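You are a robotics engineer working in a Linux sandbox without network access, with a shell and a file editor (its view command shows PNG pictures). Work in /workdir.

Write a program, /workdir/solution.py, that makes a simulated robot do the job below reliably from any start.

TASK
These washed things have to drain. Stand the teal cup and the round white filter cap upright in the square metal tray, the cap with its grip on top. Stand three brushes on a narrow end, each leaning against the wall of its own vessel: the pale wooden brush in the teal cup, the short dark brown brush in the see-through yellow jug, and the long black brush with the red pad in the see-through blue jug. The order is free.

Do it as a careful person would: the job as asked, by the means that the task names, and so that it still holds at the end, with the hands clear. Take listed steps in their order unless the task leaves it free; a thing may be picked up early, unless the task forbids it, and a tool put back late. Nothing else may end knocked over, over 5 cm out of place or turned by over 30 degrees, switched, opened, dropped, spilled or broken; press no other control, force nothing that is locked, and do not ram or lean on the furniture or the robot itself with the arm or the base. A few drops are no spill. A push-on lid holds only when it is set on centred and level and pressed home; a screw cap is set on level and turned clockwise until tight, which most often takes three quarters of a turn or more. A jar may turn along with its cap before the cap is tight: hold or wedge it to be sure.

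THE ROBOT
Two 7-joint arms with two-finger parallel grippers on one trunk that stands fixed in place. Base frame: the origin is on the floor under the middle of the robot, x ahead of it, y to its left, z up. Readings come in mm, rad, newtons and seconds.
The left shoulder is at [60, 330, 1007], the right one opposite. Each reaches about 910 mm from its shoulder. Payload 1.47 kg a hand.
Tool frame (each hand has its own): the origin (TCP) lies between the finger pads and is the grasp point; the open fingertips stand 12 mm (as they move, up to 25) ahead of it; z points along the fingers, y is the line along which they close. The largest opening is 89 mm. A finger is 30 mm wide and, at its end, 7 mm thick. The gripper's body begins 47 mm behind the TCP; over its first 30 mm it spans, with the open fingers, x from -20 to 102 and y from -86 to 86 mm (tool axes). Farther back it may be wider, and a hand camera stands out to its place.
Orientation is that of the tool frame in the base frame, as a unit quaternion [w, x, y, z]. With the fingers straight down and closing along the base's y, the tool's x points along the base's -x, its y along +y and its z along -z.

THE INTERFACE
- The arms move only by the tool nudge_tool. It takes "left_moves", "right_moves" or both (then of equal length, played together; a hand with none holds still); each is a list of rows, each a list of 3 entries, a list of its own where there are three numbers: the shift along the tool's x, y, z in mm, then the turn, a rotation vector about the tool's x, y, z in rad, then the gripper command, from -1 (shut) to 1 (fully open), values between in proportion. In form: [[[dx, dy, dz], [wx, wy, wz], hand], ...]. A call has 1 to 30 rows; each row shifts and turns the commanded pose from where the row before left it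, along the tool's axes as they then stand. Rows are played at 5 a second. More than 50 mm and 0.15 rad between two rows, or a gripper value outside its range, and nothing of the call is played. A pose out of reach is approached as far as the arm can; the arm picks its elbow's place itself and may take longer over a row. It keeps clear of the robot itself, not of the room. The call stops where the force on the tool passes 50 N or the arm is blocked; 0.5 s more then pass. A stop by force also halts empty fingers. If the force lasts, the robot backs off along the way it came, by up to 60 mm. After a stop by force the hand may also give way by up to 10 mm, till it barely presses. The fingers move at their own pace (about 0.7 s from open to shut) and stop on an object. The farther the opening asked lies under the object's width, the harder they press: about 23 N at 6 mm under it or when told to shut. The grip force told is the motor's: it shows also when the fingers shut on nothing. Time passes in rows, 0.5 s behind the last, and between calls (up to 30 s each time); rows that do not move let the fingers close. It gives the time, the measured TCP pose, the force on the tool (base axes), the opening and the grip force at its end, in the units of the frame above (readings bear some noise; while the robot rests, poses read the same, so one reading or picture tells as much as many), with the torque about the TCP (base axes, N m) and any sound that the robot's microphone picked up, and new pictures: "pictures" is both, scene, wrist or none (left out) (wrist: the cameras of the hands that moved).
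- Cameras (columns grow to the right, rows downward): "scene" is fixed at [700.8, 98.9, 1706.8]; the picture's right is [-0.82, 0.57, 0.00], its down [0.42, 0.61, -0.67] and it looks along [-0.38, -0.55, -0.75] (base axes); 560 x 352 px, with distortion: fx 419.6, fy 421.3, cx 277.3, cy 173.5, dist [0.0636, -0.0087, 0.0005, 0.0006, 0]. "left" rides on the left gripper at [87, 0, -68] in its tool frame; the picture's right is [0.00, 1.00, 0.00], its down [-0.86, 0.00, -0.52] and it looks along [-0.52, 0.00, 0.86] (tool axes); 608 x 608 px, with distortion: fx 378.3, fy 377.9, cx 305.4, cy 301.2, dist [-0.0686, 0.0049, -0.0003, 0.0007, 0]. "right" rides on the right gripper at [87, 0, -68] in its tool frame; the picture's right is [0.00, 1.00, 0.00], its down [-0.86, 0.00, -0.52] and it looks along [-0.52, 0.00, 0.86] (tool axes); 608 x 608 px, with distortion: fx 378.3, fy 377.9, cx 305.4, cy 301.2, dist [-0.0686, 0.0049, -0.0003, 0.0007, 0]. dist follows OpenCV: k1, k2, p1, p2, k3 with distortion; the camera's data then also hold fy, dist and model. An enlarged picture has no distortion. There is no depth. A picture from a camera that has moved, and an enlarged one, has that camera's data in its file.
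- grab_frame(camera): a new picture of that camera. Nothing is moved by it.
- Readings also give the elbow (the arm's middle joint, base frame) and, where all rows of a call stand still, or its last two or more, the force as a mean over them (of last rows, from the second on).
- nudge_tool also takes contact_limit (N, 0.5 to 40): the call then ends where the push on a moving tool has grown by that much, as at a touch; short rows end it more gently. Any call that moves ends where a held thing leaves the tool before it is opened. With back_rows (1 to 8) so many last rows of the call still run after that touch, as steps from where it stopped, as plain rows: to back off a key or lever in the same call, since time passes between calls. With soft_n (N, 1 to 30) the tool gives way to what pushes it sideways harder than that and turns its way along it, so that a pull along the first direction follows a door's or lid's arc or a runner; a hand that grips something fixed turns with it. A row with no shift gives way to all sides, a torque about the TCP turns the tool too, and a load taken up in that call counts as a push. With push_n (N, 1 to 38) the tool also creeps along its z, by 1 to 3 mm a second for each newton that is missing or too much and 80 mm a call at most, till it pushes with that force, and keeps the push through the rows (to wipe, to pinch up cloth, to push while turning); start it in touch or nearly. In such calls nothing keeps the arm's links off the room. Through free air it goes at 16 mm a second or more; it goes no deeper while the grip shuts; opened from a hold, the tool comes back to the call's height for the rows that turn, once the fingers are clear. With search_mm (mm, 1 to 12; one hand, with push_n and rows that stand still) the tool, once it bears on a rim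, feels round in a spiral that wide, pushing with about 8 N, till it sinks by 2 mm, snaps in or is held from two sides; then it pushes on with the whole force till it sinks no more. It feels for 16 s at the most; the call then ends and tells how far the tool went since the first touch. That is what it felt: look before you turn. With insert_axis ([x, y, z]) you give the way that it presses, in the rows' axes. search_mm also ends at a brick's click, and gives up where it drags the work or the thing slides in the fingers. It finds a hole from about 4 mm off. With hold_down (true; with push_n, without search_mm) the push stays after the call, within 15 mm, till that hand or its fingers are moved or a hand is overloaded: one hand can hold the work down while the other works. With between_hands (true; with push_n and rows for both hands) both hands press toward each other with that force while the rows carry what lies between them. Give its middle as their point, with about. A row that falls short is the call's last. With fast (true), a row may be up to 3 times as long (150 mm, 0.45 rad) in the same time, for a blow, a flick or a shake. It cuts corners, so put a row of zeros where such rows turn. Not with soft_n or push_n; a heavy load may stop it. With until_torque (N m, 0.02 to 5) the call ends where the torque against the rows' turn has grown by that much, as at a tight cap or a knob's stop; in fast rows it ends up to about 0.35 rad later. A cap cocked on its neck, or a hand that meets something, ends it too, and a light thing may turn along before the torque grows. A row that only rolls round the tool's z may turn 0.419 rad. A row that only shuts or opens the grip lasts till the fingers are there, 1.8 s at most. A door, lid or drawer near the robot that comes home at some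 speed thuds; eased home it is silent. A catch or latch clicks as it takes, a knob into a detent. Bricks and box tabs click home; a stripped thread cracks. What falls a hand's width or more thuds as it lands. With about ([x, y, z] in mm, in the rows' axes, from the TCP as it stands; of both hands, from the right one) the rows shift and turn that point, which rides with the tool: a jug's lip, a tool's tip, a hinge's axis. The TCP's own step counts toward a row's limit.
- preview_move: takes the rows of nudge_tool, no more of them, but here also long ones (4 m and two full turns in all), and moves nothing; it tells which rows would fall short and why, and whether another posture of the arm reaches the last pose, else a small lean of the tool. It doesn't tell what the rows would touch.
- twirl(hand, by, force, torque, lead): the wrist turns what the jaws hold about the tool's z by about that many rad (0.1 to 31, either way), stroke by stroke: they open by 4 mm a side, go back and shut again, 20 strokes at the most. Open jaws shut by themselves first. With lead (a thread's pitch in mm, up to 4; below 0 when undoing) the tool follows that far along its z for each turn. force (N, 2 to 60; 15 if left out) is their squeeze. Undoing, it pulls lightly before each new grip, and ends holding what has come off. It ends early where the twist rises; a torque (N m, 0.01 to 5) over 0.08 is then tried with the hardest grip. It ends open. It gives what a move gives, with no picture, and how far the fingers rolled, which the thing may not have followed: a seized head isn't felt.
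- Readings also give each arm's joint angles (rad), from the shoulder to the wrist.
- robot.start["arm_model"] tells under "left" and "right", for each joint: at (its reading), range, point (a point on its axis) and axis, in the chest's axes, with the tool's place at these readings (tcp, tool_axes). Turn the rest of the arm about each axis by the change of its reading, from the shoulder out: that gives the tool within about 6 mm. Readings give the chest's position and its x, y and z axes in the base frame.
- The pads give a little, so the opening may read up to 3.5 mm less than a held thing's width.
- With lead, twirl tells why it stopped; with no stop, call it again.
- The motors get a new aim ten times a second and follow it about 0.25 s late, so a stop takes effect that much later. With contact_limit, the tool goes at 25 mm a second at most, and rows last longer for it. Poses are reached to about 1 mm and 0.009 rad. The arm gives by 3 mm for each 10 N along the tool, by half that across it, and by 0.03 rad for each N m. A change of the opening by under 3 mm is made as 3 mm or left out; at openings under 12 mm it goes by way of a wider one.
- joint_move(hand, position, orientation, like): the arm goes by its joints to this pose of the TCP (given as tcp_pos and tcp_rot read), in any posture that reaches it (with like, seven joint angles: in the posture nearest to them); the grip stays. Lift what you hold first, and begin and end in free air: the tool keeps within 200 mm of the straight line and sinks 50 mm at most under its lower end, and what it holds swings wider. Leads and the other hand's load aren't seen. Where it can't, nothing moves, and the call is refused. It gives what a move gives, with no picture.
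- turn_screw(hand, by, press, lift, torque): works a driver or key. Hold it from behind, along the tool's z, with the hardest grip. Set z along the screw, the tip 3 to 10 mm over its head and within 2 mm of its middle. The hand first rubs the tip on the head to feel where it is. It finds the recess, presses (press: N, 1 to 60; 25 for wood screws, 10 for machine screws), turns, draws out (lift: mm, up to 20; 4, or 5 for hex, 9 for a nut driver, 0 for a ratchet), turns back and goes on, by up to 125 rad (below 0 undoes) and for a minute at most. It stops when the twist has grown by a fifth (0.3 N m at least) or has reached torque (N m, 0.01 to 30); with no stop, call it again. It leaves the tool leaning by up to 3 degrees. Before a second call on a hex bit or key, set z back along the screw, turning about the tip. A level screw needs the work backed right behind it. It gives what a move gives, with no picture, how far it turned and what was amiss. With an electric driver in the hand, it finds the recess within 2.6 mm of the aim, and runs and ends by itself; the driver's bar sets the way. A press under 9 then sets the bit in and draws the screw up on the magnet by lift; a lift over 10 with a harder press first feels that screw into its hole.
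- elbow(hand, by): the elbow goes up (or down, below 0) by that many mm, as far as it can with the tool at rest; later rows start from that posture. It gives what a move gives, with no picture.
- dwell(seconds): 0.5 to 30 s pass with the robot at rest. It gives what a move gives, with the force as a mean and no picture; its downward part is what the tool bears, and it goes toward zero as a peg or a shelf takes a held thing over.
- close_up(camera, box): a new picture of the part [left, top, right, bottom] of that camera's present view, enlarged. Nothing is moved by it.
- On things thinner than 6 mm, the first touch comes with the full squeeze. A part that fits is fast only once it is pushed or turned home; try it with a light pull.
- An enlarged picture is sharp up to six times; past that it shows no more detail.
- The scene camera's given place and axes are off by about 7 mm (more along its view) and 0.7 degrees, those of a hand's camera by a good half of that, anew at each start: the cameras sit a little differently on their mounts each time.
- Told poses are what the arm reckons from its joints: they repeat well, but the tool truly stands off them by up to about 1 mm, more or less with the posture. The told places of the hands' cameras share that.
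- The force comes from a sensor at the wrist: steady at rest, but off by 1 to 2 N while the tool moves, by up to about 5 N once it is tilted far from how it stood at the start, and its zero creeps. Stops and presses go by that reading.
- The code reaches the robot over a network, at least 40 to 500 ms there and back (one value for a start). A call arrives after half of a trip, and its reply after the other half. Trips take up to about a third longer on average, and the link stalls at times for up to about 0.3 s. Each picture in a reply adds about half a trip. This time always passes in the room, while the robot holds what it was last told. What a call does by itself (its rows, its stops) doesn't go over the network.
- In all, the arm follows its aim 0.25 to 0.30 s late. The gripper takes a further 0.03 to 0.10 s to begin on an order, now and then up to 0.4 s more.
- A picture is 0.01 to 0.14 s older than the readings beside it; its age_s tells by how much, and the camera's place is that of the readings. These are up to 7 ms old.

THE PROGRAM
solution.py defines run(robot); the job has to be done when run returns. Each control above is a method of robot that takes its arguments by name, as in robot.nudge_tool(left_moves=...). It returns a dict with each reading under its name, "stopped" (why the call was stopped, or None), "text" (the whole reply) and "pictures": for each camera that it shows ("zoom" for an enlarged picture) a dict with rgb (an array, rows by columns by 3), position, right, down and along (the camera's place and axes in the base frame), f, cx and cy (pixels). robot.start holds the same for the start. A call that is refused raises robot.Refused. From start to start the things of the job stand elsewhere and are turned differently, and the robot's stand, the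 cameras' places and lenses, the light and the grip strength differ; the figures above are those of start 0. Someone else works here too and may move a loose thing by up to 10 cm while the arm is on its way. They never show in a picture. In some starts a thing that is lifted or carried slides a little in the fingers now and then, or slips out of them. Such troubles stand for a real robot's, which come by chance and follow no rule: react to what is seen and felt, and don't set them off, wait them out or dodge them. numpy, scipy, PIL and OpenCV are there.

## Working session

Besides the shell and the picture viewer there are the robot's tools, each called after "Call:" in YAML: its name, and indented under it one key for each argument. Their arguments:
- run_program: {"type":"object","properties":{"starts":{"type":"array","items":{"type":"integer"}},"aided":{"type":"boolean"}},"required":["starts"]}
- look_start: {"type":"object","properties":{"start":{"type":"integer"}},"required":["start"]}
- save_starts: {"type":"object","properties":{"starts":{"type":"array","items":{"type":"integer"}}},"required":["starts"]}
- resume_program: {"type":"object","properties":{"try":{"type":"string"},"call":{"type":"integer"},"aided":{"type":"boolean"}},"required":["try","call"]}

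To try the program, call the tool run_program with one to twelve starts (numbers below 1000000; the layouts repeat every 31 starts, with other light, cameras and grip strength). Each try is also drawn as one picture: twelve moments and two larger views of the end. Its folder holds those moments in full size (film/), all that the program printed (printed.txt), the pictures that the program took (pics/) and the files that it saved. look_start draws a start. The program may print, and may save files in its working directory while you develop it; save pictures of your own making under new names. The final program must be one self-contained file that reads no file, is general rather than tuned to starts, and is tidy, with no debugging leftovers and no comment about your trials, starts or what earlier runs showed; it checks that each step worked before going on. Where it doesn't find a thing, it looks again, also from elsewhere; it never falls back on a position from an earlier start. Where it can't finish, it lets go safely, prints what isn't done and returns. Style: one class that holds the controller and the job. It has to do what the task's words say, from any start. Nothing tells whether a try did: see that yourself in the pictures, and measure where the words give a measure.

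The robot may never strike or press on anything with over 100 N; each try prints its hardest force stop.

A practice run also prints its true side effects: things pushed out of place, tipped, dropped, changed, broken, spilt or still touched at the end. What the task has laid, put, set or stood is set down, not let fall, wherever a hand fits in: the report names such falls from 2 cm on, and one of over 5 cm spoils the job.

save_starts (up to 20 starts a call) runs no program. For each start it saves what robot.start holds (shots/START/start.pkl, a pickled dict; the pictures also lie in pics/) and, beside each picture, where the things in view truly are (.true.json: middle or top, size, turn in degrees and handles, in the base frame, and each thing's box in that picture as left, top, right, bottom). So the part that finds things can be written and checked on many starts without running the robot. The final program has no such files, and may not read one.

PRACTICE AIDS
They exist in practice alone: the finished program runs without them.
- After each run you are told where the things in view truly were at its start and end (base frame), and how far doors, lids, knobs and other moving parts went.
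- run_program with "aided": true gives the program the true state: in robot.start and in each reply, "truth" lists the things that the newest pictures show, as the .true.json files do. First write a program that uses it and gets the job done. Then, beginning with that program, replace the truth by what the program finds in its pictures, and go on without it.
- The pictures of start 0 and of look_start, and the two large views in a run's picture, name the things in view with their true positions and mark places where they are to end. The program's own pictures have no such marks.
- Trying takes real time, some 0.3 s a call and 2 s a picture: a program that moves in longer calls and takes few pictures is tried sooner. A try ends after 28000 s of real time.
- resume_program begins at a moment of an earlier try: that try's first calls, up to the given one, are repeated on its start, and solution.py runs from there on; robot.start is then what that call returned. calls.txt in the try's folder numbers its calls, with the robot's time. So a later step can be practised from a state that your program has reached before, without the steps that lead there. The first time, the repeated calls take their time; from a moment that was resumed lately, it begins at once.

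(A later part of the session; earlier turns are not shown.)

View /workdir/viz/ends.png

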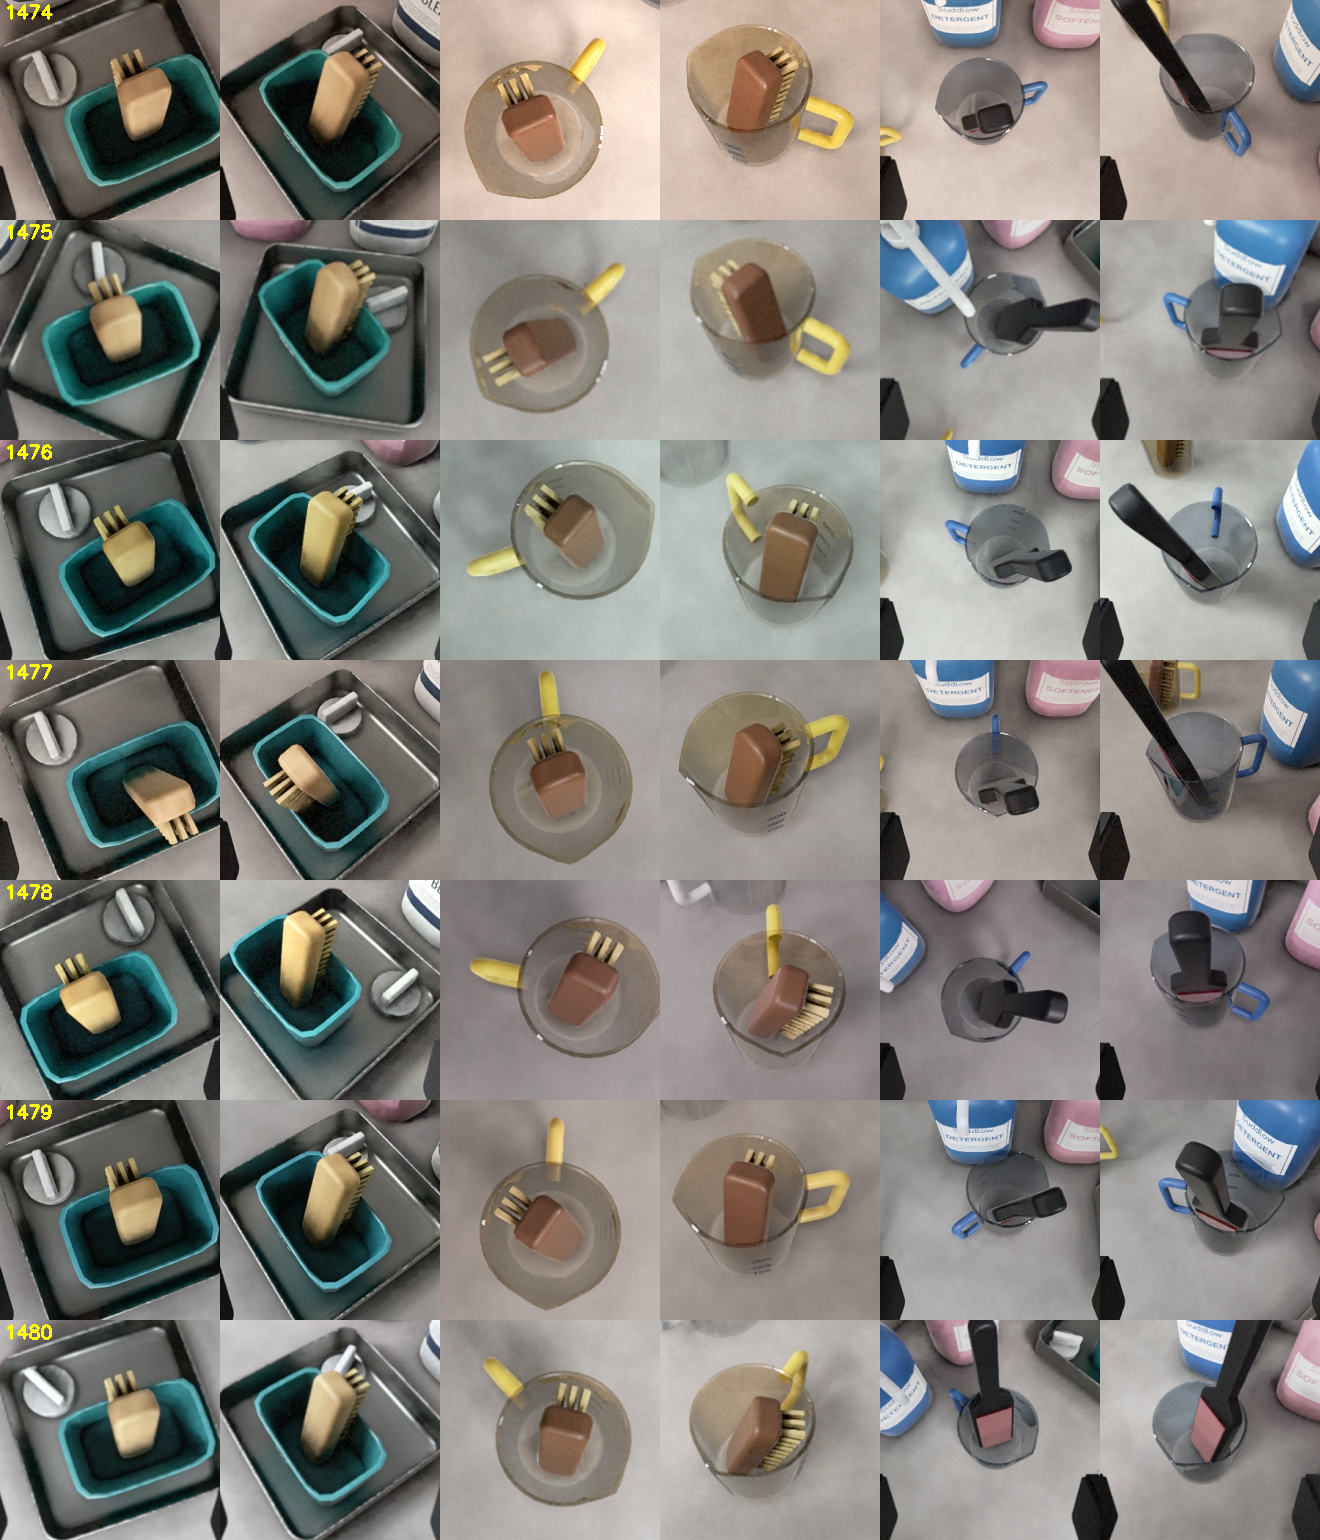

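View /workdir/viz/story_1477.png

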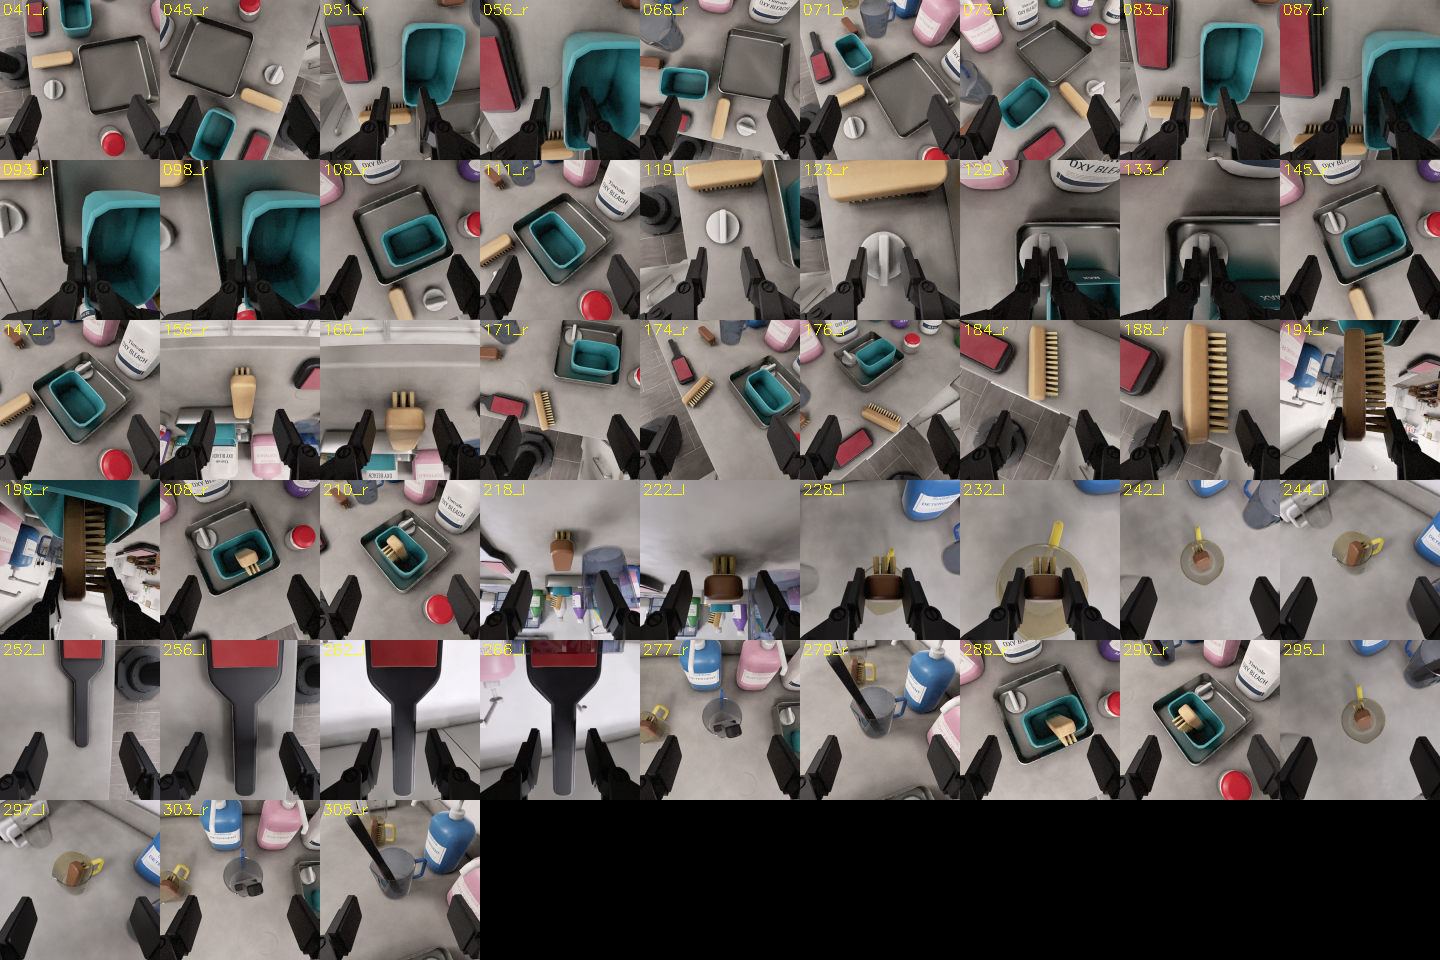

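View /workdir/viz/story_1480.png

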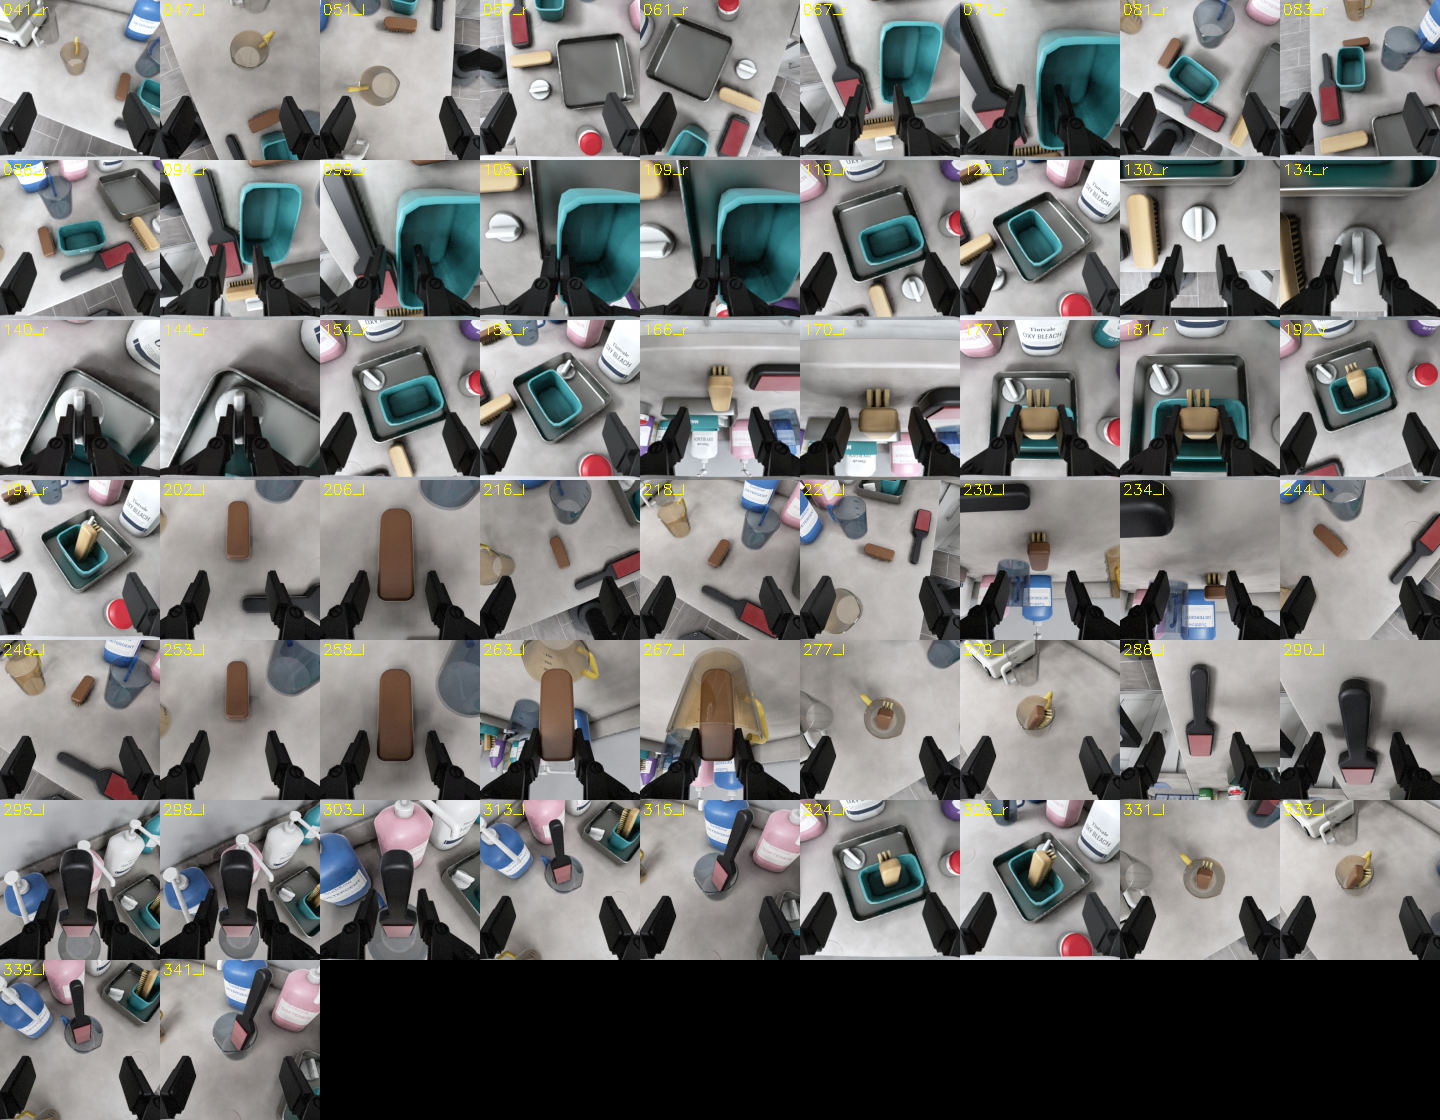

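View /workdir/viz/story_1475.png

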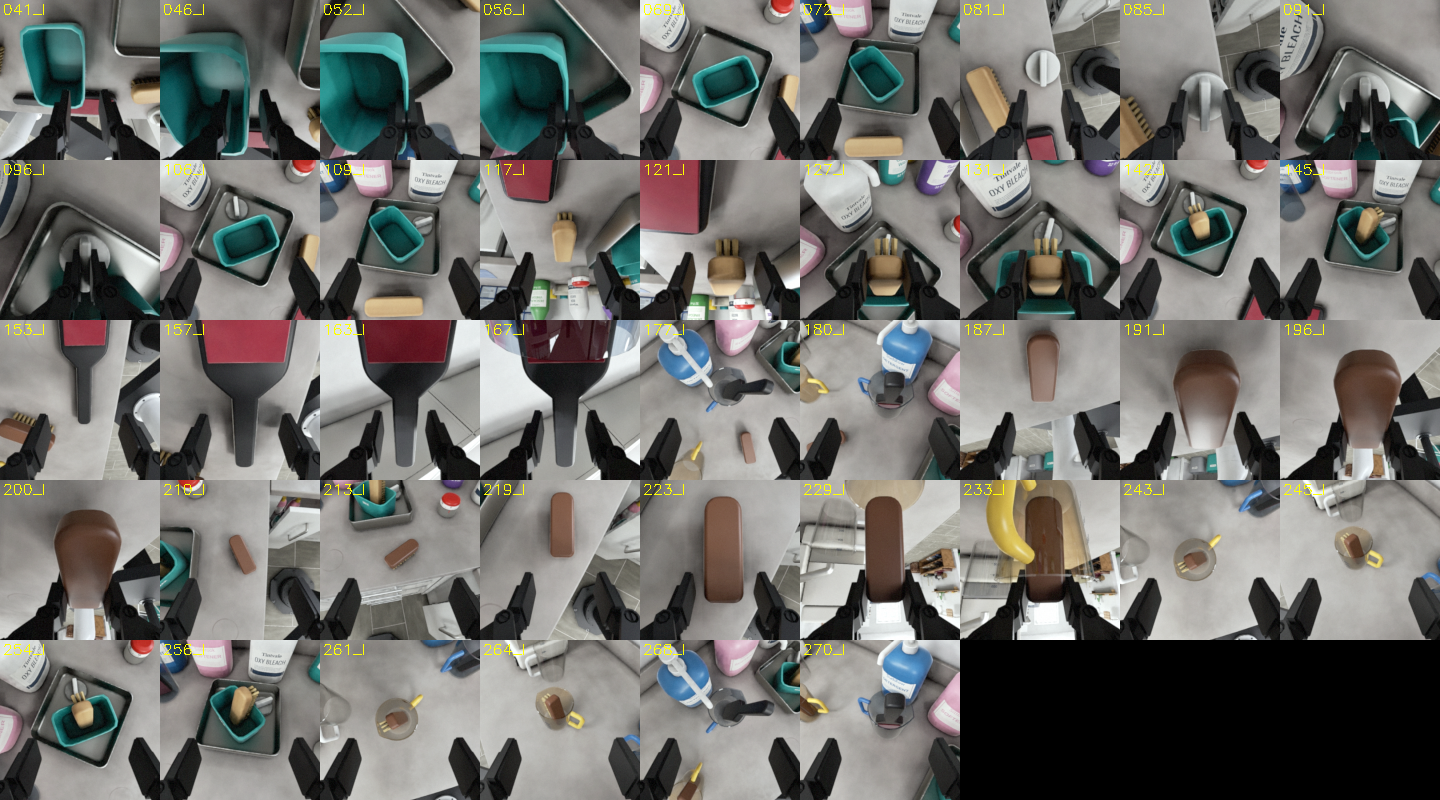

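View /workdir/viz/story_1478.png

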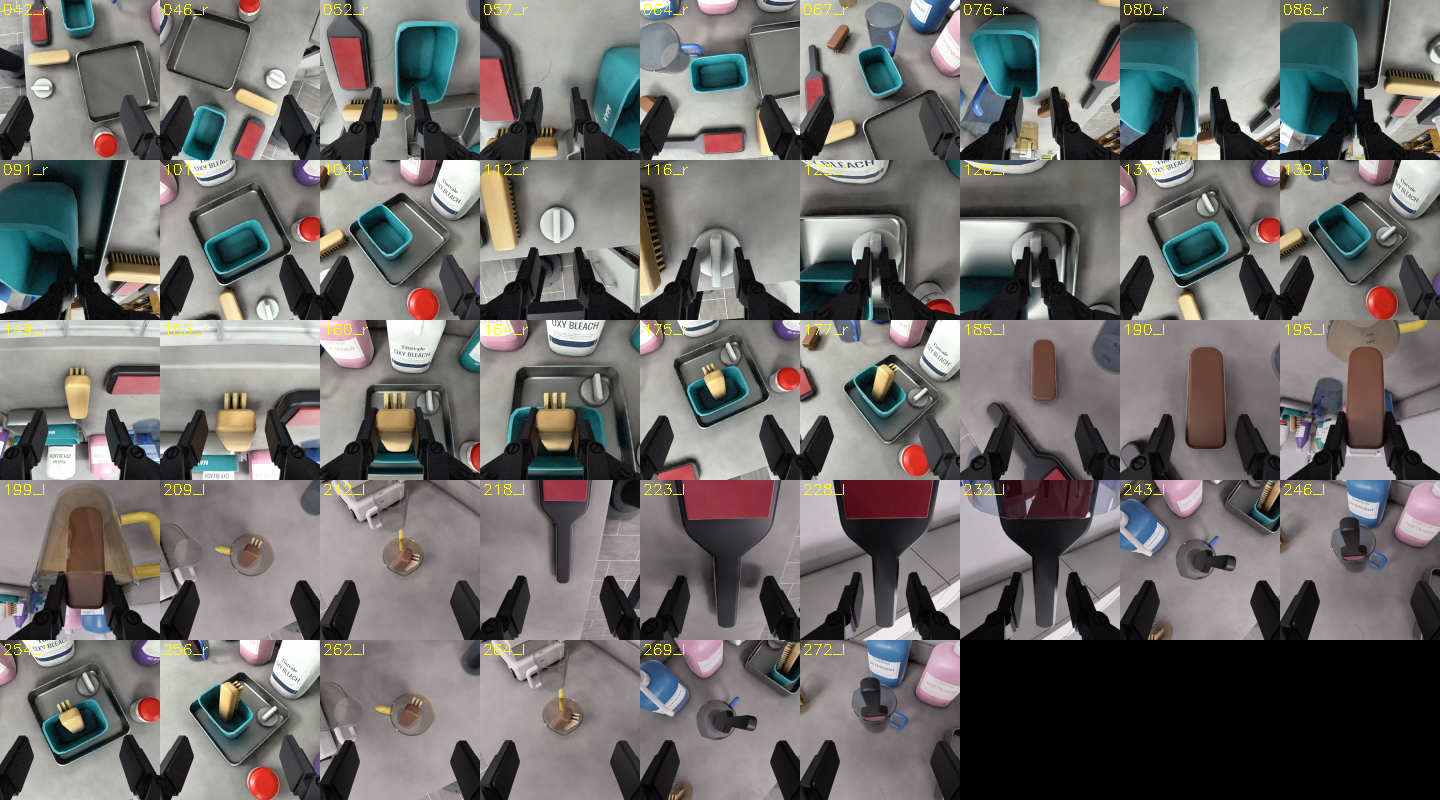

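```bash
cd /workdir; python - <<'E'
import glob,re
for f in sorted(glob.glob('runs/04[3-6]_start*'),key=lambda s:s[-4:]):
    s=''.join({'grab_frame':'g','close_up':'c'}.get(l.split()[-1],'.') for l in open(f+'/calls.txt'))
    after=s[s.index('gc',s.index('ccc')+3):]
    print(f[-4:], 'hand pictures after the survey',after.count('g'),'searches',len(re.findall(r'g\.+g\.+g',after)), repr(open(f+'/printed.txt').read()))
E
cmp solution.py dev/final_v7.py && echo "solution.py is the tried version"; grep -nE "open\(|truth|pickle|imwrite|np\.(load|save)|^class |print\(" solution.py; awk 'length>120' solution.py | wc -l
```

```text
1450 hand pictures after the survey 46 searches 1 ''
1451 hand pictures after the survey 42 searches 0 ''
1452 hand pictures after the survey 36 searches 0 ''
1453 hand pictures after the survey 36 searches 0 ''
1454 hand pictures after the survey 38 searches 0 ''
1455 hand pictures after the survey 36 searches 0 ''
1456 hand pictures after the survey 36 searches 0 ''
1457 hand pictures after the survey 37 searches 0 ''
1458 hand pictures after the survey 36 searches 0 ''
1459 hand pictures after the survey 36 searches 0 ''
1460 hand pictures after the survey 36 searches 0 ''
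1461 hand pictures after the survey 36 searches 0 ''
1462 hand pictures after the survey 36 searches 0 ''
1463 hand pictures after the survey 36 searches 0 ''
1464 hand pictures after the survey 36 searches 0 ''
1465 hand pictures after the survey 39 searches 0 ''
1466 hand pictures after the survey 36 searches 0 ''
1467 hand pictures after the survey 36 searches 0 ''
1468 hand pictures after the survey 40 searches 0 ''
1469 hand pictures after the survey 42 searches 0 ''
1470 hand pictures after the survey 36 searches 0 ''
1471 hand pictures after the survey 36 searches 0 ''
1472 hand pictures after the survey 36 searches 0 ''
1473 hand pictures after the survey 36 searches 0 ''
1474 hand pictures after the survey 36 searches 0 ''
1475 hand pictures after the survey 42 searches 0 ''
1476 hand pictures after the survey 36 searches 0 ''
1477 hand pictures after the survey 46 searches 2 ''
1478 hand pictures after the survey 40 searches 0 ''
1479 hand pictures after the survey 36 searches 0 ''
1480 hand pictures after the survey 51 searches 2 ''
solution.py is the tried version
470:class Drainer:
1645:                print(f"Not done: the {name} does not stand in the {vessel}.")
1653:        print(f"The work was broken off: {error!r}")
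0
```

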